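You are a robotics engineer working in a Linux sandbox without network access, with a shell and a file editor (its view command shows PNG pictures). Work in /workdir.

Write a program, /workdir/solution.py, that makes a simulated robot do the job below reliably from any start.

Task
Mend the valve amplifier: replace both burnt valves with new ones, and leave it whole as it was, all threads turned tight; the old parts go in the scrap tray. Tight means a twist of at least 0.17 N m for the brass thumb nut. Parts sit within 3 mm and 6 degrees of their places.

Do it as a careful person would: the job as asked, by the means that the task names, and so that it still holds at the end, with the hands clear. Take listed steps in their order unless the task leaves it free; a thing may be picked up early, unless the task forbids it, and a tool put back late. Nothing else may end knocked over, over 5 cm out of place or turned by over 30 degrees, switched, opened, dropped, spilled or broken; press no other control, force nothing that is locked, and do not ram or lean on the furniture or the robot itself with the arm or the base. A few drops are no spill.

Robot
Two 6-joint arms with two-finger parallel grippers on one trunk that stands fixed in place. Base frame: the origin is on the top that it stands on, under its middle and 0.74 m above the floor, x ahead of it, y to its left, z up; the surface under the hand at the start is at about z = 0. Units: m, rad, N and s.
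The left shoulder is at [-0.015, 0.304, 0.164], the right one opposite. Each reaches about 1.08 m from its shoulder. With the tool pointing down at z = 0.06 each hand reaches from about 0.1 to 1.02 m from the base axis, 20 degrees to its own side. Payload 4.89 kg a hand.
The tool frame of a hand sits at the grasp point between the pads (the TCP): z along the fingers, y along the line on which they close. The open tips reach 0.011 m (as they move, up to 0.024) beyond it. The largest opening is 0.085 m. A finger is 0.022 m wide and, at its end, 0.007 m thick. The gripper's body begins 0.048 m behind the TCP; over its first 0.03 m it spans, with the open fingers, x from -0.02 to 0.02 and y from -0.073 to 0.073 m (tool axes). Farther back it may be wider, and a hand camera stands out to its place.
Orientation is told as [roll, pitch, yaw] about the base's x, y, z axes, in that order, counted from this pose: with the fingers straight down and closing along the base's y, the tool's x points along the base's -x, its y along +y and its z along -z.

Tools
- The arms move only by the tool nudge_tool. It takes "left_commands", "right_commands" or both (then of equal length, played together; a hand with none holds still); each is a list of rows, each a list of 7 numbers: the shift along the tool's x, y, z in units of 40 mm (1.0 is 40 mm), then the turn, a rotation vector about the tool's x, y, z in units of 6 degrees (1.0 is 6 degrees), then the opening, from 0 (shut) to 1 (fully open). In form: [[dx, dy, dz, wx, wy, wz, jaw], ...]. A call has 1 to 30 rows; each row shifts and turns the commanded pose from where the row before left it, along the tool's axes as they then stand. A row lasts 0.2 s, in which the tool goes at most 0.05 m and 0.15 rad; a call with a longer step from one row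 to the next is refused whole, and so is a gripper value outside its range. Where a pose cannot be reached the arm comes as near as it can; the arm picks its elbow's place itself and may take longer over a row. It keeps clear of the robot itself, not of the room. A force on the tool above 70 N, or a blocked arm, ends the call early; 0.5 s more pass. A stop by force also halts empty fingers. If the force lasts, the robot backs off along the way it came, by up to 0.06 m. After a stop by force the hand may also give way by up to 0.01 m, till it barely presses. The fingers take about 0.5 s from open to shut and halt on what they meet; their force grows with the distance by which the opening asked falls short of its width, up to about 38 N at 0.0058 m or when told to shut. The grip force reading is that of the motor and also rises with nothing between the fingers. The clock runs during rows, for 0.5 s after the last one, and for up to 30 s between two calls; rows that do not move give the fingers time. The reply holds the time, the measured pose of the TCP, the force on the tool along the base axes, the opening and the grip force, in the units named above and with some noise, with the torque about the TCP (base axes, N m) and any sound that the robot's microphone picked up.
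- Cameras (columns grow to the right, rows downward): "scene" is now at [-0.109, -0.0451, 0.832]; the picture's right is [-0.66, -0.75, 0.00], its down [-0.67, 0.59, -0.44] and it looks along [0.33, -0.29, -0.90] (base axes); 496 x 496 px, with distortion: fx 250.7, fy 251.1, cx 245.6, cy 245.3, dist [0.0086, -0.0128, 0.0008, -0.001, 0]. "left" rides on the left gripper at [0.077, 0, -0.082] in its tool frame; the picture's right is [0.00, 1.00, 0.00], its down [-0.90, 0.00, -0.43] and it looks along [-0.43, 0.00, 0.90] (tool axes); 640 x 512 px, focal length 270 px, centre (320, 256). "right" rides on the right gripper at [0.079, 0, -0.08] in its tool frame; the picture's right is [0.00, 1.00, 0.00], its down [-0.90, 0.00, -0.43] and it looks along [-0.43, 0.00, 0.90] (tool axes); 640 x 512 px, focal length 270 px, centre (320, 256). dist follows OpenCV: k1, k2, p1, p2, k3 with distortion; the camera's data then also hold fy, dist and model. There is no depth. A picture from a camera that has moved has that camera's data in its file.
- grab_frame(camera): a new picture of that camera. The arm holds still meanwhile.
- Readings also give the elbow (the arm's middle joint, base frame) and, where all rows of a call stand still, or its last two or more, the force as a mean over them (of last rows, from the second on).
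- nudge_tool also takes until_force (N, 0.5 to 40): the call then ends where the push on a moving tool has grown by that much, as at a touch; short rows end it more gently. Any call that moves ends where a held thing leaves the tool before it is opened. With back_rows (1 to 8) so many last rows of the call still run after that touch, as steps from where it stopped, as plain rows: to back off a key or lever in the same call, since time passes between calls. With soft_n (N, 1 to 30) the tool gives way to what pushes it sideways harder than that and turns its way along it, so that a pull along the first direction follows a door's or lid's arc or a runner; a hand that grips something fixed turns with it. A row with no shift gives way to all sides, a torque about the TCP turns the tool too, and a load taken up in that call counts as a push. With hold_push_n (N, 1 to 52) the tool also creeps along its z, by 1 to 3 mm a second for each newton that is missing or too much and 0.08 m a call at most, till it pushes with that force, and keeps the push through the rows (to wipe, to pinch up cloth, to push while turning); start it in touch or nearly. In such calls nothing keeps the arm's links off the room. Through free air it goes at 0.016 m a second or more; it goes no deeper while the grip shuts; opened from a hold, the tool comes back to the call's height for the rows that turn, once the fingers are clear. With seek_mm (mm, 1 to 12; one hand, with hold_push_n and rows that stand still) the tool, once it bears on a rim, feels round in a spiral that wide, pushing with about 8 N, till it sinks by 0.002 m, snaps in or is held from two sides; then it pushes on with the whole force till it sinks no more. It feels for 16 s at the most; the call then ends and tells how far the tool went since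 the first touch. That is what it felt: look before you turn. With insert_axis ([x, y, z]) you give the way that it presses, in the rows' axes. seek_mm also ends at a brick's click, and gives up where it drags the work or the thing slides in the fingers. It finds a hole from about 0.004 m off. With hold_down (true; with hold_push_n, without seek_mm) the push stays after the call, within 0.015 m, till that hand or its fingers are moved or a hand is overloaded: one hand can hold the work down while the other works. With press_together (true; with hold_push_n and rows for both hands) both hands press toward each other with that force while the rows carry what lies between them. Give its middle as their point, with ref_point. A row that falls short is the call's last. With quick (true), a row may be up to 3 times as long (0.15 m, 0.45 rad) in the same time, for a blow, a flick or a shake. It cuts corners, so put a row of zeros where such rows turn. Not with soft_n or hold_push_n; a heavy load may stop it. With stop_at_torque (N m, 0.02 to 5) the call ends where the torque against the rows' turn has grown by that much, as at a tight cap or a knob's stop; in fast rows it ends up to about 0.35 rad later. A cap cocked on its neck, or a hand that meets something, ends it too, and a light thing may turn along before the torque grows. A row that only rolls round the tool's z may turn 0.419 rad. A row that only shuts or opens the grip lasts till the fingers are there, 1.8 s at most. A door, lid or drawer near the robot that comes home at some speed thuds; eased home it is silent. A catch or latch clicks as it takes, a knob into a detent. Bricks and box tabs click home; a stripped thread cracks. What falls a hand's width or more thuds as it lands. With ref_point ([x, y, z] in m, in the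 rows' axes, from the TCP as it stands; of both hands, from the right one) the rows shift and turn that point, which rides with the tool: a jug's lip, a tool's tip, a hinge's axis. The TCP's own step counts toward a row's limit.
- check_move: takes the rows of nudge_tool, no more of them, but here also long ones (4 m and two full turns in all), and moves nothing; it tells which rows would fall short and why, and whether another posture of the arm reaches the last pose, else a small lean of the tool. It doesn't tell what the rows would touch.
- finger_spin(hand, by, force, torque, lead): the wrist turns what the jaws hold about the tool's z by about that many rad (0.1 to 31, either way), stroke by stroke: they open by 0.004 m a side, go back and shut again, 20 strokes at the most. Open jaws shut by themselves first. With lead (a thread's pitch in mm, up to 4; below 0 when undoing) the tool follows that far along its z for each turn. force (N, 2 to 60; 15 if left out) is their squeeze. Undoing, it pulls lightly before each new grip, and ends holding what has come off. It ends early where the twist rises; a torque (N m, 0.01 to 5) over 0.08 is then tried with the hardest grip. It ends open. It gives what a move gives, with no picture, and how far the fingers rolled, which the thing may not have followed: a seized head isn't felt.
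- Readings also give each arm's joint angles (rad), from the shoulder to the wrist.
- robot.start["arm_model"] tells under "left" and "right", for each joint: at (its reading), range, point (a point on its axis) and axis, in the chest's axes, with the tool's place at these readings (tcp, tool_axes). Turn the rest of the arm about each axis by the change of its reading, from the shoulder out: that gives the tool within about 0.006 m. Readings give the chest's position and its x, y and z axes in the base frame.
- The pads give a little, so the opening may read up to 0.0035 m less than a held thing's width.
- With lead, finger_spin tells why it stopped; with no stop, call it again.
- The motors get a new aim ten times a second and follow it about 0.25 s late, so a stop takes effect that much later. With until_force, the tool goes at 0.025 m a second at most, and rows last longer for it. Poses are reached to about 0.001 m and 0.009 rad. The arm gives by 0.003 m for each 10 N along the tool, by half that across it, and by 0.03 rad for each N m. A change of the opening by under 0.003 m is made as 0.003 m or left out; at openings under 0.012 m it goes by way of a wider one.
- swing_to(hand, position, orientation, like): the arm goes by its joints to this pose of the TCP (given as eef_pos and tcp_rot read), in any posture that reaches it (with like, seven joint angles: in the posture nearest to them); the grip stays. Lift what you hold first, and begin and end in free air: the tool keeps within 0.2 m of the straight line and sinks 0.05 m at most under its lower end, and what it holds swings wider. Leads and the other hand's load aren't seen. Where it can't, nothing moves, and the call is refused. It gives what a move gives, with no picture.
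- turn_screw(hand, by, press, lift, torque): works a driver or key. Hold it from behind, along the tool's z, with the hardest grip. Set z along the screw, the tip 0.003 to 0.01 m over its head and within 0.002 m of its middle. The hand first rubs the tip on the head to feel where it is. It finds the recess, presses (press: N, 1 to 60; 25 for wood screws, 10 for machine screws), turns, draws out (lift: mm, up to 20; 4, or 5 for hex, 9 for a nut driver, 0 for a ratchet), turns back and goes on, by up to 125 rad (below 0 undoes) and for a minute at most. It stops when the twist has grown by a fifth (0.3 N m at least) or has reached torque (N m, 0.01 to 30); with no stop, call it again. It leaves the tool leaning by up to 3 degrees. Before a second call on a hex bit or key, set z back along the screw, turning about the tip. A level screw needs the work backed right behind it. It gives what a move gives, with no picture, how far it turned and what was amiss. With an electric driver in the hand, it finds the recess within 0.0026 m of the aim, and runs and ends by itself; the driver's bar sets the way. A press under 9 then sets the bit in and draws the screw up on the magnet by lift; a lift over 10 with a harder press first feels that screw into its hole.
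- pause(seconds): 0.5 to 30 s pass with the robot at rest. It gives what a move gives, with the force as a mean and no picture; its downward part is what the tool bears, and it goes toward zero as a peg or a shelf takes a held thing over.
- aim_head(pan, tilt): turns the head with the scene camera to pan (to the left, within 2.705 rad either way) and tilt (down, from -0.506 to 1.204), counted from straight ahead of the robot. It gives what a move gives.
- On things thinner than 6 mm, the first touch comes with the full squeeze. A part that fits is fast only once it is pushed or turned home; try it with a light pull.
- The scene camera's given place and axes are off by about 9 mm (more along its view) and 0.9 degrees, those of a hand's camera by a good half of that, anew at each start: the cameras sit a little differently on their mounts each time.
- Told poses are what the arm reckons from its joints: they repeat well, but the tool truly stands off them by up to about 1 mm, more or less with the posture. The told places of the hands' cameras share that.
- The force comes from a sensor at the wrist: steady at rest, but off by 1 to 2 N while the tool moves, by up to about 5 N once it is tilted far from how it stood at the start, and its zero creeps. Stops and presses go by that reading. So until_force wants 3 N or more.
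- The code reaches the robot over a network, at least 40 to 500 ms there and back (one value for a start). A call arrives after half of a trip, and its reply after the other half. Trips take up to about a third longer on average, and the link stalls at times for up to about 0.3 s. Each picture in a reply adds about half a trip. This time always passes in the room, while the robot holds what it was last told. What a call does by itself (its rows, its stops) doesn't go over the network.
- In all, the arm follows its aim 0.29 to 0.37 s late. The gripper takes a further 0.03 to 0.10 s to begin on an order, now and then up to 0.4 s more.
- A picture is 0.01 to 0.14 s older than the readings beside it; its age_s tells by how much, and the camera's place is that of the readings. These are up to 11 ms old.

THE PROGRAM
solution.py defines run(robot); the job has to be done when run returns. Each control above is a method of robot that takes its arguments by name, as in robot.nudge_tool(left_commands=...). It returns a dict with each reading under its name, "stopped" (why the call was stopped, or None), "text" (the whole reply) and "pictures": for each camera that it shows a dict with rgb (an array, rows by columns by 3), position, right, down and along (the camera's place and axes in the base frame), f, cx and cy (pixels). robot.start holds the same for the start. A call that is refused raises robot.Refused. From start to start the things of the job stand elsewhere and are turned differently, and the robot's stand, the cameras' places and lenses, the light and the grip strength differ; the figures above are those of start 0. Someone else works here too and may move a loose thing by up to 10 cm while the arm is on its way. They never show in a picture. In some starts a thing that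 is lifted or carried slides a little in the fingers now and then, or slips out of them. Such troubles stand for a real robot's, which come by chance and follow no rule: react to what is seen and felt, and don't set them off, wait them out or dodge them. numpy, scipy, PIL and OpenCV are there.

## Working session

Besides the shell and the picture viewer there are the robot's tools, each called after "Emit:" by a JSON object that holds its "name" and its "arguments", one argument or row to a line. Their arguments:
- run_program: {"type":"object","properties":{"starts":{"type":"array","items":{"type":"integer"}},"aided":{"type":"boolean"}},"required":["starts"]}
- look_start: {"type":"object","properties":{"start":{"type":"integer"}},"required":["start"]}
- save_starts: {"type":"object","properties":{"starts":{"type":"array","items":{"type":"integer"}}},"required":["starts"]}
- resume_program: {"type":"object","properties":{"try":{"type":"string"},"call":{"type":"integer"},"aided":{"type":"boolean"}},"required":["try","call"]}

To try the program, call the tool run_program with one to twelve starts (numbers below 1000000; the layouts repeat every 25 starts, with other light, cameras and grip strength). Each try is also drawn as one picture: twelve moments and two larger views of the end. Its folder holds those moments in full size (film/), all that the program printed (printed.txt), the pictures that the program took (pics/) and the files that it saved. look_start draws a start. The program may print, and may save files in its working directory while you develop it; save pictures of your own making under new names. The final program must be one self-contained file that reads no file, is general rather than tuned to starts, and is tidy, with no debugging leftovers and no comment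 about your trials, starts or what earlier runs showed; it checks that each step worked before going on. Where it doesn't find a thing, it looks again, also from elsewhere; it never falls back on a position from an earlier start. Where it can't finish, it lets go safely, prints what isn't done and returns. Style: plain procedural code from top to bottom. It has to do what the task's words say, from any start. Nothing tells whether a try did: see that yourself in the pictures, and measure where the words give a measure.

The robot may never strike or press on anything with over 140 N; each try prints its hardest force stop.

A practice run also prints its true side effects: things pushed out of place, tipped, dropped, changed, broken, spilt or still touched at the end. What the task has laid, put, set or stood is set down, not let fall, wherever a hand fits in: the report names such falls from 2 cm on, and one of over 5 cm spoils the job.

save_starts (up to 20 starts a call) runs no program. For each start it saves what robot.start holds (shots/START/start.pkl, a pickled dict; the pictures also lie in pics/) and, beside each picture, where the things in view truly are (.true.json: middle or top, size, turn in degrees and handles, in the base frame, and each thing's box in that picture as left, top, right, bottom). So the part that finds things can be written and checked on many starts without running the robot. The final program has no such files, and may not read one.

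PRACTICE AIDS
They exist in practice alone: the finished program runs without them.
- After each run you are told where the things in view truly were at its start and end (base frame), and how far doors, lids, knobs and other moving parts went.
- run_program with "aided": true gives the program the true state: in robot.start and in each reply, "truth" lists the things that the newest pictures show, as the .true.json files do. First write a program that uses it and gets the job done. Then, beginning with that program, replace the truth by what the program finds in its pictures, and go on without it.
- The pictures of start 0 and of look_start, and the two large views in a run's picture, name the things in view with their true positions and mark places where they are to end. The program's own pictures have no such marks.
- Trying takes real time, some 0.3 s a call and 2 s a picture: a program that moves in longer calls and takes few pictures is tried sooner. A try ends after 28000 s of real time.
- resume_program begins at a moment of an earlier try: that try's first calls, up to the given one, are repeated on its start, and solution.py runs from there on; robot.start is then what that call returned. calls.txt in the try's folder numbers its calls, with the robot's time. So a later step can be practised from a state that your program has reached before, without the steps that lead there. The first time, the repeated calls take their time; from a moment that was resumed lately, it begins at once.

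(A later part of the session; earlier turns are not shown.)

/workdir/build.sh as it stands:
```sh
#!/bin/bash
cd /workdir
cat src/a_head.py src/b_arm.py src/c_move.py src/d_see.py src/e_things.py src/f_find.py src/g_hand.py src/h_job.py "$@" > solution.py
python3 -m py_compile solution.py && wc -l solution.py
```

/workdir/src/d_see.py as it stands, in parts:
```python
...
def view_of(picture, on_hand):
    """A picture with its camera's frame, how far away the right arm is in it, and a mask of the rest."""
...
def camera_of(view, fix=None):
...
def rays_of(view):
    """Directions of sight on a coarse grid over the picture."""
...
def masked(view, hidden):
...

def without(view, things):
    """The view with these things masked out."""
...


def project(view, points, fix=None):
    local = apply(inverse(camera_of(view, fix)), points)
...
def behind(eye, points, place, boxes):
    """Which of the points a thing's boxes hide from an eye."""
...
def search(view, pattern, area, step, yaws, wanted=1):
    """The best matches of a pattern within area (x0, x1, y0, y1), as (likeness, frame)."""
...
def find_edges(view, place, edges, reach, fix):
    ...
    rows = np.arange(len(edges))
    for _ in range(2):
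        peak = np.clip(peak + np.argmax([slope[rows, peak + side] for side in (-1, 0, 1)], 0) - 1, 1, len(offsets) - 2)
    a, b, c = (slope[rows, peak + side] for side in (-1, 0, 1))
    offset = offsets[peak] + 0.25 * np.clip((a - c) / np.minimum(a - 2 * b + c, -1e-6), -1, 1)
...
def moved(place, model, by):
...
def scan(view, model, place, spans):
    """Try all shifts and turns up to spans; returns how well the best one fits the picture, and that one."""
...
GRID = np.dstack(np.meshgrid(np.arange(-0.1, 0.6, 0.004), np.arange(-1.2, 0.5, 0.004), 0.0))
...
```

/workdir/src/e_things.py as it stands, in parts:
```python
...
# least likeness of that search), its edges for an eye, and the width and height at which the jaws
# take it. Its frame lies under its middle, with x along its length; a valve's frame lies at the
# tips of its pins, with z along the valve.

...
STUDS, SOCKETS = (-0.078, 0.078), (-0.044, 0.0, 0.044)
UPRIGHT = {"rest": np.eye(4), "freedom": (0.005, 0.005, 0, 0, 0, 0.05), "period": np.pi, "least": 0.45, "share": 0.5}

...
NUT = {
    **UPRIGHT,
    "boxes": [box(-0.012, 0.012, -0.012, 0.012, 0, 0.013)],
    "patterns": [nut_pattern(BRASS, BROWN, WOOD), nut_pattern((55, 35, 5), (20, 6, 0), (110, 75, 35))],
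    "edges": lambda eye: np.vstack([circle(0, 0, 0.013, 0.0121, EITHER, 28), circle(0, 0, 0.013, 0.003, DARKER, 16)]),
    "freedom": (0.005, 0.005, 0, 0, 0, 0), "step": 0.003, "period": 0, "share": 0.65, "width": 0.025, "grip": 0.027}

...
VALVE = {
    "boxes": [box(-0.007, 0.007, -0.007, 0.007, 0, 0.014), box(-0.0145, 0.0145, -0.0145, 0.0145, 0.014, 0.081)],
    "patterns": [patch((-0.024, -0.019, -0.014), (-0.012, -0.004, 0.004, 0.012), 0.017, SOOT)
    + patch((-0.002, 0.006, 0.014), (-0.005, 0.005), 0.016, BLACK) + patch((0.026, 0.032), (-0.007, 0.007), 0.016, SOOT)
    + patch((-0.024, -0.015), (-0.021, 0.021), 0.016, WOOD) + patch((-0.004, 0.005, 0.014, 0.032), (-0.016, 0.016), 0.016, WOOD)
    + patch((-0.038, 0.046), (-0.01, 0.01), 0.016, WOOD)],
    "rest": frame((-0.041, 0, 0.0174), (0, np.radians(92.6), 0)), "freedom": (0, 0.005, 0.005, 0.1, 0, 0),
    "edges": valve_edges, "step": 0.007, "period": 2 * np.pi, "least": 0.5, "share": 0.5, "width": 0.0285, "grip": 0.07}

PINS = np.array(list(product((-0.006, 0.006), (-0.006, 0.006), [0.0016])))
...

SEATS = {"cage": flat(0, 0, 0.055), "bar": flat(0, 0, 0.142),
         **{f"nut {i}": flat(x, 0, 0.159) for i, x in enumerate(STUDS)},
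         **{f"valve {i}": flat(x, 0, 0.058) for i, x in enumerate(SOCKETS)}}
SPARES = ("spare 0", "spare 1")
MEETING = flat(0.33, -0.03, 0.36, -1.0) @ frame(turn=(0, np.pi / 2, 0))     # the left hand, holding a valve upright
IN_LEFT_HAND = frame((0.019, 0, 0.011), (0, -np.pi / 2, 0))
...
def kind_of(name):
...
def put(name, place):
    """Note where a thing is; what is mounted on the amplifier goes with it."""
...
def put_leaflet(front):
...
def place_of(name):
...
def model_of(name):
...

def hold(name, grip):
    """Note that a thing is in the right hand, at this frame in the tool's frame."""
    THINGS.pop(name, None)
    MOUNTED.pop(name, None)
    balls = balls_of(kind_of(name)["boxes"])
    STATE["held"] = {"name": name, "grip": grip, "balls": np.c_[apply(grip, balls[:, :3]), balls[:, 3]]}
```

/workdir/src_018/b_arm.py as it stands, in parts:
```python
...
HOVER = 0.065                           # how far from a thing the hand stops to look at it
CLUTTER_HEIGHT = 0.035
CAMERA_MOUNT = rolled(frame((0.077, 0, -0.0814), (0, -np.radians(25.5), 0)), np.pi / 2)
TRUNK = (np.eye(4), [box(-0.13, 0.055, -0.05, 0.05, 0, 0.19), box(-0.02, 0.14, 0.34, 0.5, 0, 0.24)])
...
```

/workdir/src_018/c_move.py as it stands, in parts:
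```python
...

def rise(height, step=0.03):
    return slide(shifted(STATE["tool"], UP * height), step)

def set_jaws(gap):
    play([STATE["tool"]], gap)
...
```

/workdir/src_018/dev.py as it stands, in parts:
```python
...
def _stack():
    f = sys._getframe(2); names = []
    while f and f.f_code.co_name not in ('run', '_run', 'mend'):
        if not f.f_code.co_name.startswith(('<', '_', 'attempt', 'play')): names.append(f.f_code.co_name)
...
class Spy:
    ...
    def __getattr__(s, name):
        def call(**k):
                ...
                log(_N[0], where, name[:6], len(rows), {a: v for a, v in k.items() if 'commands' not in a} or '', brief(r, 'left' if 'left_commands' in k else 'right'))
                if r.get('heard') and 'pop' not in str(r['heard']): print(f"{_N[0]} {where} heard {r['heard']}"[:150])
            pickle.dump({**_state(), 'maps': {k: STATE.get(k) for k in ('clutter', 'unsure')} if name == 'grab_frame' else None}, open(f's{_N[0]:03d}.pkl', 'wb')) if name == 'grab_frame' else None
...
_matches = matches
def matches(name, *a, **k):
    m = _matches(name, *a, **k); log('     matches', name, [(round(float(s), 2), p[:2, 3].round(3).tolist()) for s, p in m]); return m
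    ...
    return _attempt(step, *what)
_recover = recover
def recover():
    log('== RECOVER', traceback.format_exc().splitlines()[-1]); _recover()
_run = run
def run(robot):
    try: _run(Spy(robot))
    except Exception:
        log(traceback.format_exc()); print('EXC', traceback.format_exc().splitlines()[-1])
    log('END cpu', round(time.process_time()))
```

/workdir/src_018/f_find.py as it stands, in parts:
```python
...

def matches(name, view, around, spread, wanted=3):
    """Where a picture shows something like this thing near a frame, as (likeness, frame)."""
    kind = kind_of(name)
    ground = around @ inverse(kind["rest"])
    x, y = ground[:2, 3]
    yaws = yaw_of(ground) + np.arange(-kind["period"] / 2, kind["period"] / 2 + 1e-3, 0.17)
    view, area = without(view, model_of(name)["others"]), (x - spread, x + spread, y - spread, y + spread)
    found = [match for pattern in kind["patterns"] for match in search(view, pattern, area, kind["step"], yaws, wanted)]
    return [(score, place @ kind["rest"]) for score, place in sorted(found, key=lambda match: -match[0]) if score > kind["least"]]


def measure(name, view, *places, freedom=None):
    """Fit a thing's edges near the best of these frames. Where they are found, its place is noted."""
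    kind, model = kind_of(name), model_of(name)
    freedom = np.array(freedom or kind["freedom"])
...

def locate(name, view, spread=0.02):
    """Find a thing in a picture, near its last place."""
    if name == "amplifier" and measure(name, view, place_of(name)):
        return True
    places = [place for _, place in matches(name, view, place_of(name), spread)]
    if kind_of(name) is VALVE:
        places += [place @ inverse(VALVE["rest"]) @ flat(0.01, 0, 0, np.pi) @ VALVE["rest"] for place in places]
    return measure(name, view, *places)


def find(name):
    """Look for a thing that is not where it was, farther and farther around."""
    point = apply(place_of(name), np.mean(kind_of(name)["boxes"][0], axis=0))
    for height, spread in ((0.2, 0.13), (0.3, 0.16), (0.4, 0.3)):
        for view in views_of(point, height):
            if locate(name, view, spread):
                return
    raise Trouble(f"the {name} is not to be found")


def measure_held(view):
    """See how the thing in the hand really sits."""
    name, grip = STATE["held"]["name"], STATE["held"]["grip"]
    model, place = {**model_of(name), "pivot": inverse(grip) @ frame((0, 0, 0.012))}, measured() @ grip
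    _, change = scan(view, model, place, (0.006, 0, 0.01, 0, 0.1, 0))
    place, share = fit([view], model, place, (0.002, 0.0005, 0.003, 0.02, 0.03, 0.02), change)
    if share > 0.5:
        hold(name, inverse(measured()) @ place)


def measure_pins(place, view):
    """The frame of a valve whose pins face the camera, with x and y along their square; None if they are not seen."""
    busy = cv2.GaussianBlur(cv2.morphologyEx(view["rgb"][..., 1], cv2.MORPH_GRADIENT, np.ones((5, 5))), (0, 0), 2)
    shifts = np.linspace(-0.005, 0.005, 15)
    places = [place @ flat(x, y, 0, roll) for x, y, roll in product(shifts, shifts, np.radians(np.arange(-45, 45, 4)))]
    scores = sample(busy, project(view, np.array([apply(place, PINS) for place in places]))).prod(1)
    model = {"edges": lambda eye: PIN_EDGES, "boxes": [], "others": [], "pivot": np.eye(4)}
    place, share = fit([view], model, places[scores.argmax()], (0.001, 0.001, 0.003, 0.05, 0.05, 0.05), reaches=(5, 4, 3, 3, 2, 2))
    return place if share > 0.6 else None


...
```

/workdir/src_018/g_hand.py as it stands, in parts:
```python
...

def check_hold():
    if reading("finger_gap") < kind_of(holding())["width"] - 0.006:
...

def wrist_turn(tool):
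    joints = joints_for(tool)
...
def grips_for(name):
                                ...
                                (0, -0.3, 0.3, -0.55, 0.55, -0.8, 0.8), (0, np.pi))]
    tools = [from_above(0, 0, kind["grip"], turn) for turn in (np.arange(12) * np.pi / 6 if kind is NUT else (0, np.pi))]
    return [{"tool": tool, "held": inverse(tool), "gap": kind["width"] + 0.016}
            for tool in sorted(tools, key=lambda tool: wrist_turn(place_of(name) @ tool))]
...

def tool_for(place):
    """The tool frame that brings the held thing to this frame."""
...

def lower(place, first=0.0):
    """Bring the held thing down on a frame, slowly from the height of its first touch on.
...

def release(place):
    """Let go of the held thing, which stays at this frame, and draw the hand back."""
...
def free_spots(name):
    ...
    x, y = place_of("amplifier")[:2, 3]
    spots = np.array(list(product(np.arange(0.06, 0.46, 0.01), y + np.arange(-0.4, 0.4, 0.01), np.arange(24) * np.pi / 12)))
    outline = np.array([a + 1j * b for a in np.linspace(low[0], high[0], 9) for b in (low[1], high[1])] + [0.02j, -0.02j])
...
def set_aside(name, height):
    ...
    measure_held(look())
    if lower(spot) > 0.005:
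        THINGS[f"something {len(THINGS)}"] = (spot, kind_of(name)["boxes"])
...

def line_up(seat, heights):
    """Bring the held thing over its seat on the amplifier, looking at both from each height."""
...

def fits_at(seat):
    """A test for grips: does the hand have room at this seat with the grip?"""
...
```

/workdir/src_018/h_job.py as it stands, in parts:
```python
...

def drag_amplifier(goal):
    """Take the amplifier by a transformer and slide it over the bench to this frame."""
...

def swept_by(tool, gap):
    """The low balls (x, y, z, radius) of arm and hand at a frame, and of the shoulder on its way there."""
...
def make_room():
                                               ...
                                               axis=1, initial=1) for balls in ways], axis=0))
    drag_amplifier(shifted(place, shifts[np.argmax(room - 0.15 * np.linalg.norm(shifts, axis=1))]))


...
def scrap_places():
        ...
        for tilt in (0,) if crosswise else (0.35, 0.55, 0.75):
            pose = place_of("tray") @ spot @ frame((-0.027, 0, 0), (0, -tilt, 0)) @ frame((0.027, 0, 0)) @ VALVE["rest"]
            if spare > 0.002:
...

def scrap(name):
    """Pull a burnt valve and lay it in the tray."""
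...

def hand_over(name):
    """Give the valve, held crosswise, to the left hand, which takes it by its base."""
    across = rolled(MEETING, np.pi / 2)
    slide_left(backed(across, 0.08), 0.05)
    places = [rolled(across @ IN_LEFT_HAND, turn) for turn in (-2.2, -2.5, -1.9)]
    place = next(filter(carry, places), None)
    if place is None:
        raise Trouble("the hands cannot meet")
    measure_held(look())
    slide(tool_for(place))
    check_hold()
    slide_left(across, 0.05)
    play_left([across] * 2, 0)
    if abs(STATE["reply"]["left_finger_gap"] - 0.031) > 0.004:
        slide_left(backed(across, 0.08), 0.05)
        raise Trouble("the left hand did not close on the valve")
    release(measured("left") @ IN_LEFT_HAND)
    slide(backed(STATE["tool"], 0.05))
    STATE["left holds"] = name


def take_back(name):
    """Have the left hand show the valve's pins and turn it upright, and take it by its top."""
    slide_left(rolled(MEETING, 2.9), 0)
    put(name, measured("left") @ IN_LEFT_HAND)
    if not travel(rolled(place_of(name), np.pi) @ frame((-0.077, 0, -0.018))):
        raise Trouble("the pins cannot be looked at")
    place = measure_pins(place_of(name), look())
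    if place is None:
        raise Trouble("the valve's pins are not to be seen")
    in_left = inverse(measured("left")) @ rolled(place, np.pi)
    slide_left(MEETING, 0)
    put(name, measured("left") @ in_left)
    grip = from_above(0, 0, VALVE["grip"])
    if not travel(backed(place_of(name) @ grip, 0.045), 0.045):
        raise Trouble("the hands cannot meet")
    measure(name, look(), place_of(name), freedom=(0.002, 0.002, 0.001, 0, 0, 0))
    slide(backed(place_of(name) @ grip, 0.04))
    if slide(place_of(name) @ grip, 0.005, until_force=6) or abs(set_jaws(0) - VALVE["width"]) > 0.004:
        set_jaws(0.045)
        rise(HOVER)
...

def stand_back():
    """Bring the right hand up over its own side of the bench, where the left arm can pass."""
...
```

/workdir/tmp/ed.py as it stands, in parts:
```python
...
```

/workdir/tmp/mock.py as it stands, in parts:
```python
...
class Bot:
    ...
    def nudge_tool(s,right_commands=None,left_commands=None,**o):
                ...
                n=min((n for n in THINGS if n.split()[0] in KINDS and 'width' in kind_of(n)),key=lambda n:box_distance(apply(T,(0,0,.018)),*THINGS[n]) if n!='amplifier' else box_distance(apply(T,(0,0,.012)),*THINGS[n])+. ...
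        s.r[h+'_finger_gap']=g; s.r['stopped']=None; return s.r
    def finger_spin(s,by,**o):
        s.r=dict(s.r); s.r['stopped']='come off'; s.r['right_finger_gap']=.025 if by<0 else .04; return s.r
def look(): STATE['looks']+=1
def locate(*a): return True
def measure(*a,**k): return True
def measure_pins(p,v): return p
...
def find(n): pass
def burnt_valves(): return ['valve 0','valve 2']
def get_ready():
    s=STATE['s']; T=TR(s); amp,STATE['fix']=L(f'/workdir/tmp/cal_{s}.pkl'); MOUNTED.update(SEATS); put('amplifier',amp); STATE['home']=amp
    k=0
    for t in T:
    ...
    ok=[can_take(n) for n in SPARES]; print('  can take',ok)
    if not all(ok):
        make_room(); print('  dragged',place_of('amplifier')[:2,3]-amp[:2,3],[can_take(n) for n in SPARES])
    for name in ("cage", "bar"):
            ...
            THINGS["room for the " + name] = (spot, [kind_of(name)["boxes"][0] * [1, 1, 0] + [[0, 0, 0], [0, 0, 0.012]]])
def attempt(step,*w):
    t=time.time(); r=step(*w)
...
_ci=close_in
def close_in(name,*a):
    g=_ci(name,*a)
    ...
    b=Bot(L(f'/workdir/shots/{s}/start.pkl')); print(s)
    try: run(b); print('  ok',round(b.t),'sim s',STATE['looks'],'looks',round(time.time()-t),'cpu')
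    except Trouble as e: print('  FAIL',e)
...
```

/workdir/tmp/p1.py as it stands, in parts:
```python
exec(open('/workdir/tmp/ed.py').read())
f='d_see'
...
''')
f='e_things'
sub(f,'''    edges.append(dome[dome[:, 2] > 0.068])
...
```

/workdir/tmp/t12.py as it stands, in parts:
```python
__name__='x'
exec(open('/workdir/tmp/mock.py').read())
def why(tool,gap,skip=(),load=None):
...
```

```bash
cd /workdir && cat > tmp/p2.py <<'EOF'
exec(open('/workdir/tmp/ed.py').read())
# ---- moving
f='c_move'
cut(f,'def rise','def set_jaws','''def rise(height, step=0.03, **options):
    return slide(shifted(STATE["tool"], UP * height), step, **options)


def settle(goal):
    """Bring the tool to a frame close by, as exactly as it goes."""
    for _ in range(5):
        stopped = slide(goal, 0.005, until_force=6)
        STATE["tool"] = measured()
        distance, angle = apart(STATE["tool"], goal)
        if stopped or distance < 0.0007 and angle < 0.007:
            return


def reach_in(goal):
    """Move the open fingers along their length to a frame; False where something is in their way."""
    slide(backed(goal, apart(STATE["tool"], goal)[0] - 0.005))
    slide(goal, 0.005, until_force=6)
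    return apart(measured(), goal)[0] < 0.003


''')
# ---- things
f='e_things'
sub(f,'''# take it. Its frame lies under its middle, with x along its length; a valve's frame lies at the
# tips of its pins, with z along the valve.''','''# take it. "freedom" is how far it may be from where it is expected, along and about its own axes;
# "play" is the same for it in the fingers, in the tool's axes. Its frame lies under its middle, with
# x along its length; a valve's frame lies at the tips of its pins, with z along the valve.''')
sub(f,'''UPRIGHT = {"rest": np.eye(4), "freedom": (0.005, 0.005, 0, 0, 0, 0.05), "period": np.pi, "least": 0.45, "share": 0.5}''',
'''DECK = 0.055
FLATS = np.radians(15)      # a valve's glass has twelve flats, turned by this against the square of its pins
UPRIGHT = {"rest": np.eye(4), "freedom": (0.005, 0.005, 0, 0, 0, 0.05), "play": (0.003, 0.0005, 0.003, 0, 0.015, 0),
           "period": np.pi, "least": 0.45, "share": 0.5}''')
sub(f,'''    "freedom": (0.005, 0.005, 0, 0, 0, 0), "step": 0.003, "period": 0, "share": 0.65, "width": 0.025, "grip": 0.027}''',
'''    "freedom": (0.005, 0.005, 0, 0, 0, 0), "play": (0.003, 0.0003, 0.002, 0, 0, 0),
    "step": 0.003, "period": 0, "share": 0.65, "width": 0.025, "grip": 0.027}''')
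sub(f,'''    "rest": frame((-0.041, 0, 0.0174), (0, np.radians(92.6), 0)), "freedom": (0, 0.005, 0.005, 0.1, 0, 0),
''','''    "rest": frame((-0.041, 0, 0.0174), (0, np.radians(92.6), 0)),
    "freedom": (0, 0.005, 0.005, 0.1, 0, 0), "play": (0.002, 0.0005, 0.003, 0.02, 0.03, 0.02),
''')
sub(f,'SEATS = {"cage": flat(0, 0, 0.055)','SEATS = {"cage": flat(0, 0, DECK)')
cut(f,'def hold(name',None,'''def hold(name, grip):
    """Note that a thing is in the right hand, at this frame in the tool's frame."""
    if name in THINGS:
        STATE["taken from"] = (THINGS.pop(name)[0], MOUNTED.pop(name, None))
    balls = balls_of(kind_of(name)["boxes"])
    STATE["held"] = {"name": name, "grip": grip, "balls": np.c_[apply(grip, balls[:, :3]), balls[:, 3]]}


def holding():
    """The name of what the right hand holds, or None."""
    return STATE["held"] and STATE["held"]["name"]


def is_lying(name):
    return abs(place_of(name)[2, 2]) < 0.5


def is_in_tray(name):
    middle = apply(inverse(place_of("tray")) @ place_of(name), np.mean(kind_of(name)["boxes"][-1], axis=0))
    return bool(np.all(np.abs(middle[:2]) < (0.05, 0.07)))


''')
# ---- finding
f='f_find'
cut(f,'def matches','def measure(','''def matches(name, view, around, spread, wanted=3):
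    """Where a picture shows something like this thing near a frame and at its height, as (likeness, frame)."""
    kind = kind_of(name)
    ground = around @ inverse(kind["rest"])
    x, y, z = ground[:3, 3]
    yaws = yaw_of(ground) + np.arange(-kind["period"] / 2, kind["period"] / 2 + 1e-3, 0.17)
    view, area = without(view, model_of(name)["others"], z), (x - spread, x + spread, y - spread, y + spread)
    patterns = [np.add(pattern, (0, 0, z, 0, 0, 0)) for pattern in kind["patterns"]]
    found = [match for pattern in patterns for match in search(view, pattern, area, kind["step"], yaws, wanted)]
    return [(score, shifted(place, UP * z) @ kind["rest"])
            for score, place in sorted(found, key=lambda match: -match[0]) if score > kind["least"]]


''')
cut(f,'def locate','def measure_pins','''def locate(name, view, spread=0.02):
    """Find a thing in a picture, at or near its last place."""
    places = [place for _, place in matches(name, view, place_of(name), spread)]
    if kind_of(name) is VALVE:
        places += [place @ inverse(VALVE["rest"]) @ flat(0.01, 0, 0, np.pi) @ VALVE["rest"] for place in places]
    return measure(name, view, place_of(name), *places)


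def views_around_thing(name):
    """Pictures of the place of a thing and of more and more around it, each with how far around."""
    point = apply(place_of(name), np.mean(kind_of(name)["boxes"][0], axis=0))
    for height, spread in ((0.2, 0.13), (0.3, 0.16), (0.4, 0.3)):
        yield from ((view, spread) for view in views_of(point, height))


def find(name):
    """Look for a thing that may have been moved."""
    if not any(locate(name, view, spread) for view, spread in views_around_thing(name)):
        raise Trouble(f"the {name} is not to be found")


def find_fallen(name):
    """Look for a thing that has slipped out: back on its seat, on the bench, or on the amplifier."""
    fallen, seat = place_of(name), STATE["taken from"][1]
    for view, spread in views_around_thing(name):
        locate("amplifier", view)
        if seat is not None and measure(name, view, place_of("amplifier") @ seat, freedom=(0.001, 0.001, 0.002, 0, 0, 0)):
            MOUNTED[name] = seat
            return put(name, place_of("amplifier") @ seat)
        for level in (0, DECK, 0.159):
            put(name, shifted(fallen, UP * level))
            if locate(name, view, spread) and abs(floor_under(name) - level) < 0.01:
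                return
    put(name, fallen)
    raise Trouble(f"the {name} has fallen and is not to be found")


def floor_under(name):
    """The height of the bench, deck or cage under the middle of a thing."""
    middle = apply(place_of(name), np.mean(kind_of(name)["boxes"][-1], axis=0))
    x, y, _ = apply(inverse(place_of("amplifier")), middle)
    if "cage" in MOUNTED and abs(x) < 0.095 and abs(y) < 0.027:
        return 0.159
    return DECK if abs(x) < 0.12 and -0.05 < y < 0.12 else 0


def approach(name, go):
    """Go toward a thing by calling go, and look at it; where it is not there any more, find it and go again.

    Returns what go returned, and the picture.
    """
    seen_elsewhere = False
    for _ in range(6):
        before = place_of(name)
        result = go()
        view = look()
        in_place = locate(name, view) or seen_elsewhere
        if not in_place:
            find(name)
        distance, angle = apart(before, place_of(name))
        same = distance < 0.007 and (angle < 0.1 or kind_of(name) is NUT)
        if in_place and same:
            return result, view
        seen_elsewhere = same
    raise Trouble(f"the {name} does not stay where it is seen")


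def measure_held(view):
    """See how the thing in the hand really sits."""
    name, grip = holding(), STATE["held"]["grip"]
    play = kind_of(name)["play"]
    model, place = {**model_of(name), "pivot": inverse(grip) @ frame((0, 0, 0.012))}, view["tool"] @ grip
    _, change = scan(view, model, place, (0.007, 0, 0.009, 0, 3.3 * play[4], 0))
    place, share = fit([view], model, place, play, change)
    if share > 0.5:
        hold(name, inverse(view["tool"]) @ place)


''')
f='d_see'
cut(f,'def without','def project','''def without(view, things, level=0.0):
    """The view with these things masked out, where they stand above this height."""
    eye, rays = camera_of(view)[:3, 3], rays_of(view)
    far = eye + rays * ((eye[2] - level - 0.004 * (level > 0.01)) / np.maximum(-rays[..., 2:], 0.1))
    for place, boxes in things:
        view = masked(view, behind(eye, far, place, [bounds + [[-0.003], [0.003]] for bounds in boxes]))
    return view


''')
EOF
python3 tmp/p2.py; grep -n "without(" src/*.py; python3 - <<'EOF'
import pickle,glob
d=pickle.load(open(glob.glob('/workdir/runs/018_start8/v030*')[0],'rb'))
for t in d['truth']: print(t)
EOF
```

```text
src/d_see.py:39:def without(view, things, level=0.0):
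src/d_see.py:267:    shown, wood = np.any([bare_wood(without(view, THINGS.values())) for view in views], axis=0)
src/f_find.py:38:    view, area = without(view, model_of(name)["others"], z), (x - spread, x + spread, y - spread, y + spread)
{'name': 'valve amplifier', 'centre': [0.21, -0.117, 0.086], 'size': [0.24, 0.184, 0.171], 'yaw': -59.0, 'tilt': 0, 'foot_top_z': [0.0, 0.171]}
{'name': 'valve cage', 'centre': [0.185, -0.132, 0.117], 'size': [0.19, 0.054, 0.124], 'yaw': -59.0, 'tilt': 0, 'foot_top_z': [0.055, 0.179]}
{'name': 'valve', 'centre': [0.249, -0.484, 0.015], 'size': [0.032, 0.032, 0.082], 'yaw': 83.0, 'tilt': 93, 'foot_top_z': [-0.008, 0.038]}
{'name': 'valve', 'centre': [0.422, -0.176, 0.015], 'size': [0.032, 0.032, 0.082], 'yaw': 83.0, 'tilt': 93, 'foot_top_z': [-0.01, 0.04]}
{'name': 'brass thumb nut', 'centre': [0.145, -0.065, 0.165], 'size': [0.025, 0.025, 0.013], 'yaw': -59.0, 'tilt': 0, 'foot_top_z': [0.159, 0.172]}
{'name': 'brass thumb nut', 'centre': [0.225, -0.199, 0.165], 'size': [0.025, 0.025, 0.013], 'yaw': -59.0, 'tilt': 0, 'foot_top_z': [0.159, 0.172]}
{'name': 'scrap tray', 'top': [0.369, 0.06, 0.004], 'size': [0.104, 0.144], 'yaw': -77.0}
{'name': 'scrap tray', 'centre': [0.369, 0.06, 0.016], 'size': [0.11, 0.15, 0.032], 'yaw': -77.0, 'tilt': 0, 'foot_top_z': [0.0, 0.032]}
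{'name': 'tape machine knob', 'centre': [0.301, 0.215, 0.009], 'size': [0.024, 0.024, 0.017], 'yaw': -90.0, 'tilt': 0, 'foot_top_z': [0.0, 0.017]}
{'name': 'roller cap', 'centre': [0.246, 0.23, 0.006], 'size': [0.016, 0.016, 0.011], 'yaw': -90.0, 'tilt': 0, 'foot_top_z': [0.0, 0.011]}
{'name': 'amplifier leaflet', 'centre': [0.585, -0.175, 0.233], 'size': [0.42, 0.193, 0.265], 'yaw': -90.0, 'tilt': 0, 'foot_top_z': [0.1, 0.365]}
{'name': 'reel platter', 'centre': [0.361, 0.215, 0.006], 'size': [0.05, 0.05, 0.012], 'yaw': -90.0, 'tilt': 0, 'foot_top_z': [0.0, 0.012]}
{'name': 'tape machine knob', 'centre': [0.421, 0.185, 0.009], 'size': [0.024, 0.024, 0.017], 'yaw': -90.0, 'tilt': 0, 'foot_top_z': [0.0, 0.017]}
{'name': 'valve holder', 'centre': [0.26, -0.427, 0.011], 'size': [0.06, 0.14, 0.022], 'yaw': -75.0, 'tilt': 0, 'foot_top_z': [0.0, 0.022]}
```

```bash
cd /workdir && cat > tmp/p3.py <<'EOF'
exec(open('/workdir/tmp/ed.py').read())
sub('d_see','0.004 * (level > 0.01)','0.004 * (level > 0.002)')
f='f_find'
sub(f,'''    """Look for a thing that has slipped out: back on its seat, on the bench, or on the amplifier."""''','''    """Look for a thing that has slipped out: back on its seat, on the bench, on the amplifier or in the tray."""''')
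sub(f,'''        for level in (0, DECK, 0.159):
            put(name, shifted(fallen, UP * level))
            if locate(name, view, spread) and abs(floor_under(name) - level) < 0.01:''','''        for level in (0, DECK, 0.159, 0.004):
            put(name, shifted(fallen, UP * level))
            if locate(name, view, spread) and floor_under(name) == level:''')
cut(f,'def floor_under','def approach','')
sub(f,'def find_fallen','''def floor_under(name):
    """The height of what is under the middle of a thing: cage, deck, tray or bench."""
    x, y, _ = apply(inverse(place_of("amplifier")), middle_of(name))
    if "cage" in MOUNTED and abs(x) < 0.095 and abs(y) < 0.027:
        return 0.159
    if abs(x) < 0.12 and -0.05 < y < 0.12:
        return DECK
    return 0.004 if is_in_tray(name) else 0


def find_fallen''')
sub(f,'''    point = apply(place_of(name), np.mean(kind_of(name)["boxes"][0], axis=0))
    for height''','''    point = middle_of(name)
    for height''')
f='e_things'
cut(f,'def is_in_tray',None,'''def middle_of(name):
    return apply(place_of(name), (0, 0, 0.04 if kind_of(name) is VALVE else 0.01))


def is_in_tray(name):
    return bool(np.all(np.abs(apply(inverse(place_of("tray")), middle_of(name))[:2]) < (0.05, 0.07)))


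''')

f='g_hand'
cut(f,'def holding','def check_hold','')
cut(f,'def check_hold','def wrist_turn','''def has_slipped():
    return reading("finger_gap") < kind_of(holding())["width"] - 0.006


def check_hold():
    if has_slipped():
        raise Trouble(f"the {holding()} has slipped out of the fingers")


''')
sub(f,'''    tools = [from_above(0, 0, kind["grip"], turn) for turn in (np.arange(12) * np.pi / 6 if kind is NUT else (0, np.pi))]
''','''    turns = {"nut": np.arange(6) * np.pi / 6, "valve": (-FLATS, FLATS)}.get(name.split()[0], [0])
    tools = [from_above(0, 0, kind["grip"], turn + half) for turn in turns for half in (0, np.pi)]
''')
cut(f,'def close_in','def tool_for','''def hover_at(name, suits):
    """Bring the open hand near a thing; returns the grip that it is set for."""
    for grip in islice(usable_grips(name, suits), 5):
        if travel(backed(place_of(name) @ grip["tool"], HOVER), grip["gap"]):
            return grip
    raise Trouble(f"the hand cannot get at the {name}")


def close_in(name, suits=lambda grip: True):
    """Put the open fingers round a thing, after a last look at where it is now. Returns the grip."""
    for _ in range(3):
        grip, view = approach("amplifier" if name in MOUNTED else name, lambda: hover_at(name, suits))
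        if "holder" in THINGS and box_distance(middle_of(name), *THINGS["holder"]) < 0.1:
            locate("holder", view)
        goal = place_of(name) @ grip["tool"]
        if room_at(goal, grip["gap"], (name,)) > -0.002:
            if reach_in(goal):
                return grip
            slide(backed(goal, HOVER))
    raise Trouble(f"the fingers did not get round the {name}")


def take(name, height, suits=lambda grip: True):
    """Grip a thing and lift it by this height, unless the hand has it already."""
    if holding() == name:
        return
    grip = close_in(name, suits)
    if abs(set_jaws(0) - kind_of(name)["width"] - 0.001) > 0.0055:
        set_jaws(grip["gap"])
        slide(backed(STATE["tool"], HOVER))
        raise Trouble(f"the jaws did not close on the {name}")
    hold(name, grip["held"])
    STATE["handy"] = grip.get("handy")
    rise(0.02, 0.003)
    check_hold()
    rise(height - 0.02, 0.012)
    check_hold()


''')
cut(f,'def lower','def release','''def height_over(place):
    return measured()[2, 3] - tool_for(place)[2, 3]


def lower(place, first=0.0):
    """Bring the held thing straight down on a frame, slowly from the height of its first touch on.

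    Returns how far above that frame it has come to rest.
    """
    if height_over(place) < first + 0.008 or not rise(first + 0.006 - height_over(place), 0.005, until_force=6):
        rise(-0.005 - height_over(place), 0.001, until_force=4)
    check_hold()
    return height_over(place)


''')
sub(f,'y + np.arange(-0.4, 0.4, 0.01)','y + np.arange(-0.3, 0.4, 0.01)')
sub(f,'if lower(spot) > 0.005:','if lower(spot) > 0.008:')
cut(f,'def line_up','def fits_at','''def bring_over(seat, height):
    if not carry(shifted(place_of("amplifier") @ seat, UP * height)):
        raise Trouble(f"the {holding()} cannot be brought to the amplifier")


def line_up(seat, height):
    """Bring the held thing to this height over a frame on the amplifier, and look at both."""
    measure_held(approach("amplifier", lambda: bring_over(seat, height))[1])
    check_hold()


def seat_on(seat, clear, first, deep):
    """Lower the held thing over its studs, from the height clear on, till it is less than deep above its seat.

    first is the height at which it meets the studs. Where it catches there, the hand feels for the way.
    """
    line_up(seat, clear)
    settle(tool_for(shifted(place_of("amplifier") @ seat, UP * clear)))
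    for turn in (0, 0, 0.012, -0.012, 0.024, -0.024, 0):
        rise(first + 0.007 - height_over(place_of("amplifier") @ seat), 0.005, until_force=8)
        view = look()
        check_hold()
        measure("amplifier", view, place_of("amplifier"))
        measure_held(view)
        place = place_of("amplifier") @ rolled(seat, turn)
        settle(tool_for(shifted(place, UP * (first + 0.006))))
        if lower(place, first) < deep:
            return
        felt = play([STATE["tool"]] * 2, hold_push_n=8, seek_mm=4)
        check_hold()
        if "sank" in (felt or "") and height_over(place) < deep + 0.002:
            return
        rise(0.003)
    rise(clear - first, 0.008)
    raise Trouble(f"the {holding()} does not go into its place")


''')

f='h_job'
cut(f,'def drag_amplifier','def swept_by','''def hover_at_transformer(way):
    """Bring the open hand over a transformer by which the amplifier can be slid this way; returns the grip."""
    place = place_of("amplifier")
    for x, lean, turn in product((0.065, -0.065), (0, 0.2, -0.2, 0.4, -0.4, -0.6), (-np.pi / 2, np.pi / 2)):
        grip = from_above(np.copysign(1, way @ place[:3, 0]) * x, 0.089, 0.098, turn, lean)
        if (room_at(place @ grip, 0.08, ("amplifier",)) > 0.002
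                and room_at(shifted(place @ grip, way), 0.08, ("amplifier", *MOUNTED)) > 0.002
                and travel(backed(place @ grip, HOVER), 0.08)):
            return grip
    raise Trouble("the hand cannot get at the amplifier to move it")


def drag_amplifier(way):
    """Take the amplifier by a transformer and slide it over the bench."""
    grip, _ = approach("amplifier", lambda: hover_at_transformer(way))
    before = place_of("amplifier")
    gripped = reach_in(before @ grip) and set_jaws(0) > 0.06
    if gripped:
        slide(shifted(STATE["tool"], way * (1 + ARM_GIVE / np.linalg.norm(way))), 0.004)
        put("amplifier", shifted(before, (measured() - before @ grip)[:3, 3] * [1, 1, 0]))
    set_jaws(0.085)
    slide(backed(STATE["tool"], HOVER), 0.012)
    if not locate("amplifier", look()):
        find("amplifier")
    STATE["dragged"] += (place_of("amplifier") - before)[:3, 3]
    if not gripped:
        raise Trouble("the jaws did not close on the transformer")


''')
sub(f,'''    drag_amplifier(shifted(place, shifts[np.argmax(room - 0.15 * np.linalg.norm(shifts, axis=1))]))
''','''    way = shifts[np.argmax(room - 0.15 * np.linalg.norm(shifts, axis=1))]
    if np.linalg.norm(way) > 0.005:
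        drag_amplifier(way)
''')
cut(f,'def get_ready','def burnt_valves','''def find_tray_and_spares():
    """Find what the job needs besides the amplifier, and make room for the arm to get at it."""
    survey(1)
    find_spares(survey(-1))
    for _ in range(2):
        if not all(map(can_take, SPARES)):
            make_room()
            find_spares(survey(-1))
    for side in (1, -1):
        if not {"tray", *SPARES} <= set(THINGS):
            find_spares(survey(side))
    if not {"tray", *SPARES} <= set(THINGS):
        raise Trouble("the scrap tray or a new valve is not to be found")


def keep_room_for(name):
    """Keep a place on the bench free for a big part."""
    for spot in free_spots(name)[:1]:
        THINGS["room for the " + name] = (spot, [kind_of(name)["boxes"][0] * [1, 1, 0] + [[0, 0, 0], [0, 0, 0.012]]])


def spin(**how):
    STATE["reply"] = STATE["robot"].finger_spin(hand="right", **how)
    STATE["tool"], STATE["gap"] = measured(), NUT["width"] + 0.016
    return STATE["reply"]["stopped"] or ""


def unscrew(name):
    """Turn a nut off its stud and lift it."""
    close_in(name)
    for _ in range(6):
        stopped = spin(by=-31.0, lead=-1.0)
        if stopped:
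            break
    if "come off" not in stopped:
        set_jaws(STATE["gap"])
        rise(HOVER)
        raise Trouble(f"the {name} did not come off ({stopped})")
    STATE["gap"] = 0
    hold(name, inverse(from_above(0, 0, NUT["grip"])))
    rise(0.03, 0.006)
    check_hold()


def undo_nut(name):
    if name in MOUNTED:
        unscrew(name)
    set_aside(name, 0.04)


def tighten_nut(name):
    """Set a nut on its stud and turn it down till it is tight."""
    if name not in MOUNTED:
        take(name, 0.05)
        turns = [rolled(SEATS[name], turn) for turn in np.arange(12) * np.pi / 6]
        seat_on(min(turns, key=lambda seat: wrist_turn(tool_for(place_of("amplifier") @ seat))), 0.04, 0.012, 0.0087)
        STATE["held"], STATE["turned"], MOUNTED[name] = None, 0.0, SEATS[name]
        put(name, place_of("amplifier") @ SEATS[name])
    else:
        close_in(name)
    for _ in range(8):
        stopped = spin(by=31.0, lead=1.0, torque=0.25)
        STATE["turned"] += abs(STATE["reply"].get("fingers rolled", 0))
        if stopped:
            break
        x, y, z = place_of(name)[:3, 3] + UP * 0.001 * max(THREAD_TURNS - STATE["turned"] / (2 * np.pi), 0)
        set_jaws(STATE["gap"])
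        settle(from_above(x, y, z + NUT["grip"], yaw_of(STATE["tool"] @ DOWN)))
    set_jaws(STATE["gap"])
    rise(HOVER, 0.012)
    if "rose to the torque" not in stopped:
        raise Trouble(f"the {name} did not get tight ({stopped})")
    if STATE["turned"] < 0.7 * 2 * np.pi * THREAD_TURNS:
        unscrew(name)
        raise Trouble(f"the {name} went tight too early")


def refit(name, clear, first):
    """Put the bar or the cage back over the studs."""
    take(name, clear if name in MOUNTED else 0.05, fits_at(SEATS[name]))
    seat_on(SEATS[name], clear, first, 0.003)
    mount(name, SEATS[name])


''')
cut(f,'def scrap(','def hand_over','''def bring_to_tray():
    """Carry the held valve over a free place in the tray; returns that place in the tray's frame, and its axis."""
    places = ((pose, axis) for pose, axis in scrap_places() if room_at(tool_for(place_of("tray") @ pose), 0.045) > 0.003)
    for pose, axis in islice(places, 12):
        if carry(shifted(place_of("tray") @ pose, 0.05 * UP)):
            return pose, axis
    raise Trouble("the hand cannot get at the tray")


def scrap(name):
    """Pull a burnt valve and lay it in the tray."""
    if name in MOUNTED or holding() or not is_in_tray(name):
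        take(name, 0.125 if name in MOUNTED else 0.06)
        if abs(STATE["held"]["grip"][2, 2]) > 0.95:
            hold(name, inverse(from_above(0, 0, VALVE["grip"])))
        (pose, STATE["scrap"]), _ = approach("tray", bring_to_tray)
        place = place_of("tray") @ pose
        slide(tool_for(shifted(place, 0.045 * UP)))
        if lower(place, 0.004) > 0.035:
            rise(HOVER)
            raise Trouble("the valve does not go down into the tray")
        release(place)
    del THINGS[name]


''')
sub(f,'pose = place_of("tray") @ spot @ frame((-0.027','pose = spot @ frame((-0.027')
cut(f,'def hand_over','def stand_back','''def hand_over(name):
    """Give the valve, held crosswise, to the left hand, which takes it by its base."""
    across = rolled(MEETING, np.pi / 2)
    slide_left(backed(across, 0.08), 0.05)
    places = [rolled(across @ IN_LEFT_HAND, turn) for turn in (-2.2, -2.5, -1.9)]
    place = next(filter(carry, places), None)
    if place is None:
        raise Trouble("the hands cannot meet")
    measure_held(look())
    settle(tool_for(place))
    check_hold()
    slide_left(across, 0.05)
    play_left([across] * 2, 0)
    if abs(STATE["reply"]["left_finger_gap"] - 0.031) > 0.004:
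        play_left([across] * 2, 0.05)
        slide_left(backed(across, 0.08), 0.05)
        raise Trouble("the left hand did not close on the valve")
    STATE["left holds"] = name
    release(measured("left") @ IN_LEFT_HAND)
    slide(backed(STATE["tool"], 0.05))


def see_pins(name):
    """Have the left hand show the valve's pins; returns the valve's frame in that hand's."""
    slide_left(rolled(MEETING, 2.9), 0)
    put(name, measured("left") @ IN_LEFT_HAND)
    for back in (0.018, 0.035):
        if travel(rolled(place_of(name), np.pi) @ frame((-0.077, 0, -back))):
            place = measure_pins(place_of(name), look())
            if place is not None:
                return inverse(measured("left")) @ rolled(place, np.pi)
    raise Trouble("the valve's pins are not to be seen")


def take_back(name):
    """Have the left hand turn the valve upright, and take it by its top, knowing how its pins stand."""
    in_left = see_pins(name)
    slide_left(MEETING, 0)
    put(name, measured("left") @ in_left)
    grip = from_above(0, 0, VALVE["grip"], -np.copysign(FLATS, wrapped(yaw_of(place_of(name)) - yaw_of(MEETING @ IN_LEFT_HAND))))
    if not travel(backed(place_of(name) @ grip, 0.045), 0.045):
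        raise Trouble("the hands cannot meet")
    measure(name, look(), place_of(name), freedom=(0.003, 0.003, 0.002, 0, 0, 0))
    if not reach_in(place_of(name) @ grip) or abs(set_jaws(0) - VALVE["width"]) > 0.004:
        set_jaws(0.045)
        rise(HOVER)
        raise Trouble("the jaws did not close on the valve's top")
    hold(name, inverse(grip))
    STATE["left holds"] = None
    play_left([MEETING] * 2, 0.05)
    slide_left(backed(MEETING, 0.08), 0.05)
    check_hold()


def push_home(seat):
    """Push the held valve into a socket, trying it a little turned and shifted, till it snaps in."""
    for turn, x in ((0, 0), (0, 0), (0.12, 0), (-0.12, 0), (0, 0.0015), (0, -0.0015), (0.26, 0), (-0.26, 0)):
        line_up(shifted(seat, (0, 0.033, 0)), 0.09)
        place = place_of("amplifier") @ seat @ flat(x, 0, 0, turn)
        slide(tool_for(shifted(place, UP * 0.09)))
        settle(tool_for(shifted(place, UP * 0.022)))
        check_hold()
        rise(-0.03, 0.0011, until_force=26)
        check_hold()
        if "snap" in (STATE["reply"].get("heard") or ""):
            return
        rise(0.075, 0.008)
    raise Trouble("the valve does not snap into its socket")


def plug_in(name, socket):
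    """Put a new valve into an empty socket."""
    if STATE["left holds"] is None and (holding() is None or abs(STATE["held"]["grip"][2, 2]) < 0.95):
        take(name, 0.06)
        if not STATE["handy"]:
            set_aside(name, 0.06)
            take(name, 0.06, lambda grip: grip["handy"])
        hand_over(name)
    if STATE["left holds"]:
        take_back(name)
    seat = min((rolled(SEATS[socket], turn) for turn in (0, np.pi)),
               key=lambda seat: wrist_turn(tool_for(place_of("amplifier") @ seat)))
    push_home(seat)
    mount(name, seat)


''')
cut(f,'def recover',None,'''def note_fall(name, hand):
    x, y, _ = measured(hand)[:3, 3]
    put(name, flat(x, y, 0, yaw_of(STATE["taken from"][0] @ inverse(kind_of(name)["rest"]))) @ kind_of(name)["rest"])
    STATE["fallen"] = name


def recover():
    """After a mishap: get the hand into free air, and find what has slipped out of a hand."""
    STATE["tool"] = measured()
    if holding() and has_slipped():
        note_fall(holding(), "right")
        STATE["held"] = None
    if STATE["left holds"] and STATE["reply"]["left_finger_gap"] < 0.02:
        note_fall(STATE["left holds"], "left")
        STATE["left holds"] = None
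    if STATE["tool"][2, 3] < 0.25:
        rise(0.05, 0.012)
    if STATE["fallen"]:
        find_fallen(STATE["fallen"])
        STATE["fallen"] = None


def attempt(step, *what):
    """Do a step, and after a mishap go on with it from where things are."""
    for count in range(4):
        try:
            if count:
                recover()
            return step(*what)
        except (Trouble, STATE["robot"].Refused) as trouble:
            print(f"{step.__name__}: {trouble}")
    raise Trouble(f"{step.__name__} failed again and again")


def let_go():
    """Set down what the hands hold, on a free place or else on whatever is under it."""
    try:
        if STATE["left holds"]:
            take_back(STATE["left holds"])
        if holding() and kind_of(holding()) is VALVE:
            scrap(holding())
        elif holding():
            set_aside(holding(), 0.05)
    except (Trouble, STATE["robot"].Refused):
        if holding():
            rise(0.03 - STATE["tool"][2, 3], 0.004, until_force=5)
            release(measured() @ STATE["held"]["grip"])


def get_ready():
    attempt(fold_left_arm)
    attempt(find_amplifier)
    attempt(find_tray_and_spares)
    for name in ("cage", "bar"):
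        keep_room_for(name)


def open_amplifier():
    for nut in NUTS:
        attempt(undo_nut, nut)
    attempt(set_aside, "cage", 0.13)
    attempt(set_aside, "bar", 0.05)


def swap_valves():
    burnt = attempt(burnt_valves)
    for valve in burnt:
        attempt(scrap, valve)
    attempt(stand_back)
    attempt(bring_left_arm)
    for spare, socket in zip(SPARES, burnt):
        attempt(plug_in, spare, socket)
    attempt(stand_back)
    attempt(fold_left_arm)


def close_amplifier():
    attempt(refit, "bar", 0.06, 0.029)
    attempt(refit, "cage", 0.13, 0.0165)
    for nut in NUTS:
        attempt(tighten_nut, nut)


def slide_amplifier_back():
    for _ in range(3):
        if np.linalg.norm(STATE["dragged"]) > 0.025:
            attempt(drag_amplifier, -STATE["dragged"])
    rise(0.05)


def run(robot):
    STATE.update({"robot": robot, "reply": robot.start, "gap": 0.085, "fix": np.eye(4),
                  "held": None, "left holds": None, "fallen": None, "turned": 0.0, "dragged": np.zeros(3),
                  "clutter": np.ones(GRID.shape[:2], np.float32), "scrap": np.zeros((1, 3))})
    STATE.update({"tool": measured(), "first view": view_of(robot.start["pictures"]["right"], True)})
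    THINGS.update(trunk=TRUNK, neck=NECK)
    put_leaflet(0.435)
    to_do = [get_ready, open_amplifier, swap_valves, close_amplifier, slide_amplifier_back]
    try:
        while to_do:
            to_do[0]()
            to_do.pop(0)
        print("The amplifier is mended.")
    except Trouble as trouble:
        print(f"Stopped: {trouble}. Not done:", ", ".join(part.__name__.replace("_", " ") for part in to_do))
        let_go()
''')
sub('e_things','SPARES = ("spare 0", "spare 1")','''NUTS, SPARES = ("nut 0", "nut 1"), ("spare 0", "spare 1")
THREAD_TURNS = 6.3          # turns of a nut, 1 mm each, from where its thread takes to its seat''')
sub('b_arm','CLUTTER_HEIGHT = 0.035','''CLUTTER_HEIGHT = 0.035
ARM_GIVE = 0.008                        # how far the hand lags when it drags the amplifier''')
f='dev'
sub(f,"('run', '_run', 'mend')","('run', '_run', 'get_ready', 'open_amplifier', 'swap_valves', 'close_amplifier')")
cut(f,'_recover = recover','_run = run','''_recover = recover
def recover():
    log('== RECOVER'); _recover()
_print = print
def print(*a, **k):
    _print(*a, **k)
    if 'file' not in k: _print('PRINT', *a, file=_LOG, flush=True)
''')
sub(f,"if r.get('heard') and 'pop' not in str(r['heard'])","if r.get('heard') and r['heard'] not in ('pop', 'snap')")
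EOF
python3 tmp/p3.py && ./build.sh src/dev.py && python3 - <<'EOF'
import re
s=open('/workdir/tmp/mock.py').read()
s=s.replace("s.r['stopped']=None; return s.r","s.r['stopped']=None; s.r['heard']='snap'; return s.r")
s=s.replace("s.r['stopped']='come off';","s.r['stopped']='come off rose to the torque'; s.r['fingers rolled']=38;")
s=s.replace("def look(): STATE['looks']+=1","def look(): STATE['looks']+=1\ndef lower(p,f=0):\n    slide(tool_for(p)); return 0")
s=s.replace("def get_ready():\n","def get_ready():\n    fold_left_arm()\n").replace("STATE['home']=amp","STATE['home']=amp")
s=s.replace("""    if not all(ok):
        make_room();""","""    for _ in range(2):
      if not all(map(can_take,SPARES)):
        make_room();""")
s=s.replace("try: run(b); print('  ok',","try: run(b); print('  end',").replace("def attempt(step,*w):","def let_go(): pass\ndef attempt(step,*w):")
open('/workdir/tmp/mock.py','w').write(s)
EOF
(OMP_NUM_THREADS=1 python3 tmp/mock.py $(seq 0 12) > tmp/m1.txt 2>&1 &  OMP_NUM_THREADS=1 python3 tmp/mock.py $(seq 13 24) > tmp/m2.txt 2>&1; wait); cat tmp/m1.txt tmp/m2.txt | tr '\n' ' ' | sed -e 's/cpu /cpu\n/g' -e 's/  */ /g' -e 's/The amplifier is mended./OK/g' -e 's/grip spare//g'
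```

```text
1857 solution.py
0 can take [False, False] dragged [0.0442 0.0708] [True, False] dragged [0.0442 0.0708] [True, False]  0 AWKWARD 0.04 room 0.0054  0 handy 0.04 room 0.0184  1 handy 0.04 room 0.0307 OK end 470 sim s 40 looks 42 cpu
1 can take [True, True]  0 AWKWARD 0.071 room 0.0038  0 handy 0.04 room 0.0058  1 handy 0.04 room 0.0044 OK end 436 sim s 36 looks 21 cpu
2 can take [True, True]  0 AWKWARD 0.043 room 0.0047  0 handy 0.04 room 0.0188  1 handy 0.04 room 0.0105 OK end 447 sim s 36 looks 26 cpu
3 can take [True, False] dragged [0.088 0. ] [True, True]  0 handy 0.04 room 0.0231  1 handy 0.04 room 0.007 OK end 426 sim s 38 looks 16 cpu
4 can take [True, True]  0 handy 0.04 room 0.0048  1 handy 0.04 room 0.0133 OK end 378 sim s 34 looks 7 cpu
5 can take [True, True] slow set_aside ('cage', 0.13) 10 slow set_aside ('bar', 0.05) 10  0 handy 0.04 room 0.0101  1 handy 0.04 room 0.016 OK end 423 sim s 34 looks 28 cpu
6 can take [True, True]  0 handy 0.04 room 0.0257  1 AWKWARD 0.055 room 0.0071  1 handy 0.04 room 0.0284 OK end 434 sim s 36 looks 17 cpu
7 can take [True, True]  0 handy 0.04 room 0.0379  1 AWKWARD 0.071 room 0.0056 Stopped: there is no room to set the spare 1 down. Not done: swap valves, close amplifier, slide amplifier back end 223 sim s 18 looks 32 cpu
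8 can take [False, True] dragged [-0.0086 0.12 ] [True, True]  0 handy 0.04 room 0.0037  1 handy 0.04 room 0.0072 OK end 436 sim s 38 looks 16 cpu
9 can take [True, True]  0 AWKWARD 0.043 room 0.0044  0 handy 0.04 room 0.0194  1 handy 0.04 room 0.0078 OK end 390 sim s 36 looks 14 cpu
10 can take [True, True]  0 AWKWARD 0.071 room 0.0038  0 handy 0.04 room 0.0145 slow plug_in ('spare 0', 'valve 0') 9  1 handy 0.04 room 0.0031 OK end 423 sim s 36 looks 29 cpu
11 can take [False, False] dragged [0.0307 0.0204] [True, False] dragged [0.0307 0.0204] [True, False]  0 handy 0.04 room 0.0039 slow plug_in ('spare 0', 'valve 0') 10 Stopped: the hand cannot get at the spare 1. Not done: swap valves, close amplifier, slide amplifier back end 244 sim s 19 looks 50 cpu
12 can take [True, True]  0 handy 0.04 room 0.0062  1 handy 0.04 room 0.0057 OK end 383 sim s 34 looks 7 cpu
13 can take [False, False] dragged [0.0257 0.1198] [False, False] dragged [0.0257 0.1198] [False, False] Stopped: there is no room to set the cage down. Not done: open amplifier, swap valves, close amplifier, slide amplifier back end 74 sim s 7 looks 55 cpu
14 can take [True, True]  0 handy 0.04 room 0.0102  1 handy 0.04 room 0.0143 OK end 404 sim s 34 looks 8 cpu
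15 can take [False, True] dragged [0.0281 0.0469] [True, True]  0 handy 0.04 room 0.0207  1 handy 0.04 room 0.0045 OK end 439 sim s 38 looks 34 cpu
16 can take [True, True]  0 handy 0.04 room 0.0114  1 AWKWARD 0.043 room 0.0034  1 handy 0.04 room 0.0076 slow plug_in ('spare 1', 'valve 2') 12 OK end 456 sim s 36 looks 30 cpu
17 can take [True, True]  0 handy 0.04 room 0.0035  1 AWKWARD 0.043 room 0.0237 Stopped: there is no room to set the spare 1 down. Not done: swap valves, close amplifier, slide amplifier back end 225 sim s 18 looks 17 cpu
18 can take [True, True]  0 handy 0.04 room 0.0042  1 handy 0.04 room 0.0045 OK end 397 sim s 34 looks 12 cpu
19 can take [False, False] dragged [0.0377 0.0377] [True, True]  0 handy 0.04 room 0.0049  1 handy 0.04 room 0.0035 OK end 441 sim s 38 looks 31 cpu
20 can take [True, False] dragged [0.0474 0.019 ] [True, True]  0 handy 0.04 room 0.0063  1 AWKWARD 0.043 room 0.022 Stopped: there is no room to set the spare 1 down. Not done: swap valves, close amplifier, slide amplifier back end 244 sim s 20 looks 29 cpu
21 can take [True, False] dragged [0.0462 0.037 ] [True, True]  0 handy 0.04 room 0.0031  1 handy 0.04 room 0.0038 OK end 437 sim s 38 looks 30 cpu
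22 can take [True, True]  0 handy 0.04 room 0.0262  1 handy 0.04 room 0.0076 OK end 412 sim s 34 looks 8 cpu
23 can take [True, True]  0 handy 0.04 room 0.0102  1 handy 0.04 room 0.0076 OK end 460 sim s 34 looks 9 cpu
24 can take [False, False] dragged [0.0798 0.0177] [True, True]  0 handy 0.04 room 0.0073  1 AWKWARD 0.04 room 0.0068  1 handy 0.04 room 0.0233 OK end 461 sim s 40 looks 20 cpu
```

```bash
cd /workdir && python3 - <<'EOF'
exec(open('/workdir/tmp/base.py').read())
sheet([cv2.imread(f'tmp/plan_{s}.png') for s in (7,17,20,11,13,0)],3)
EOF
```

```text
(no output)
```

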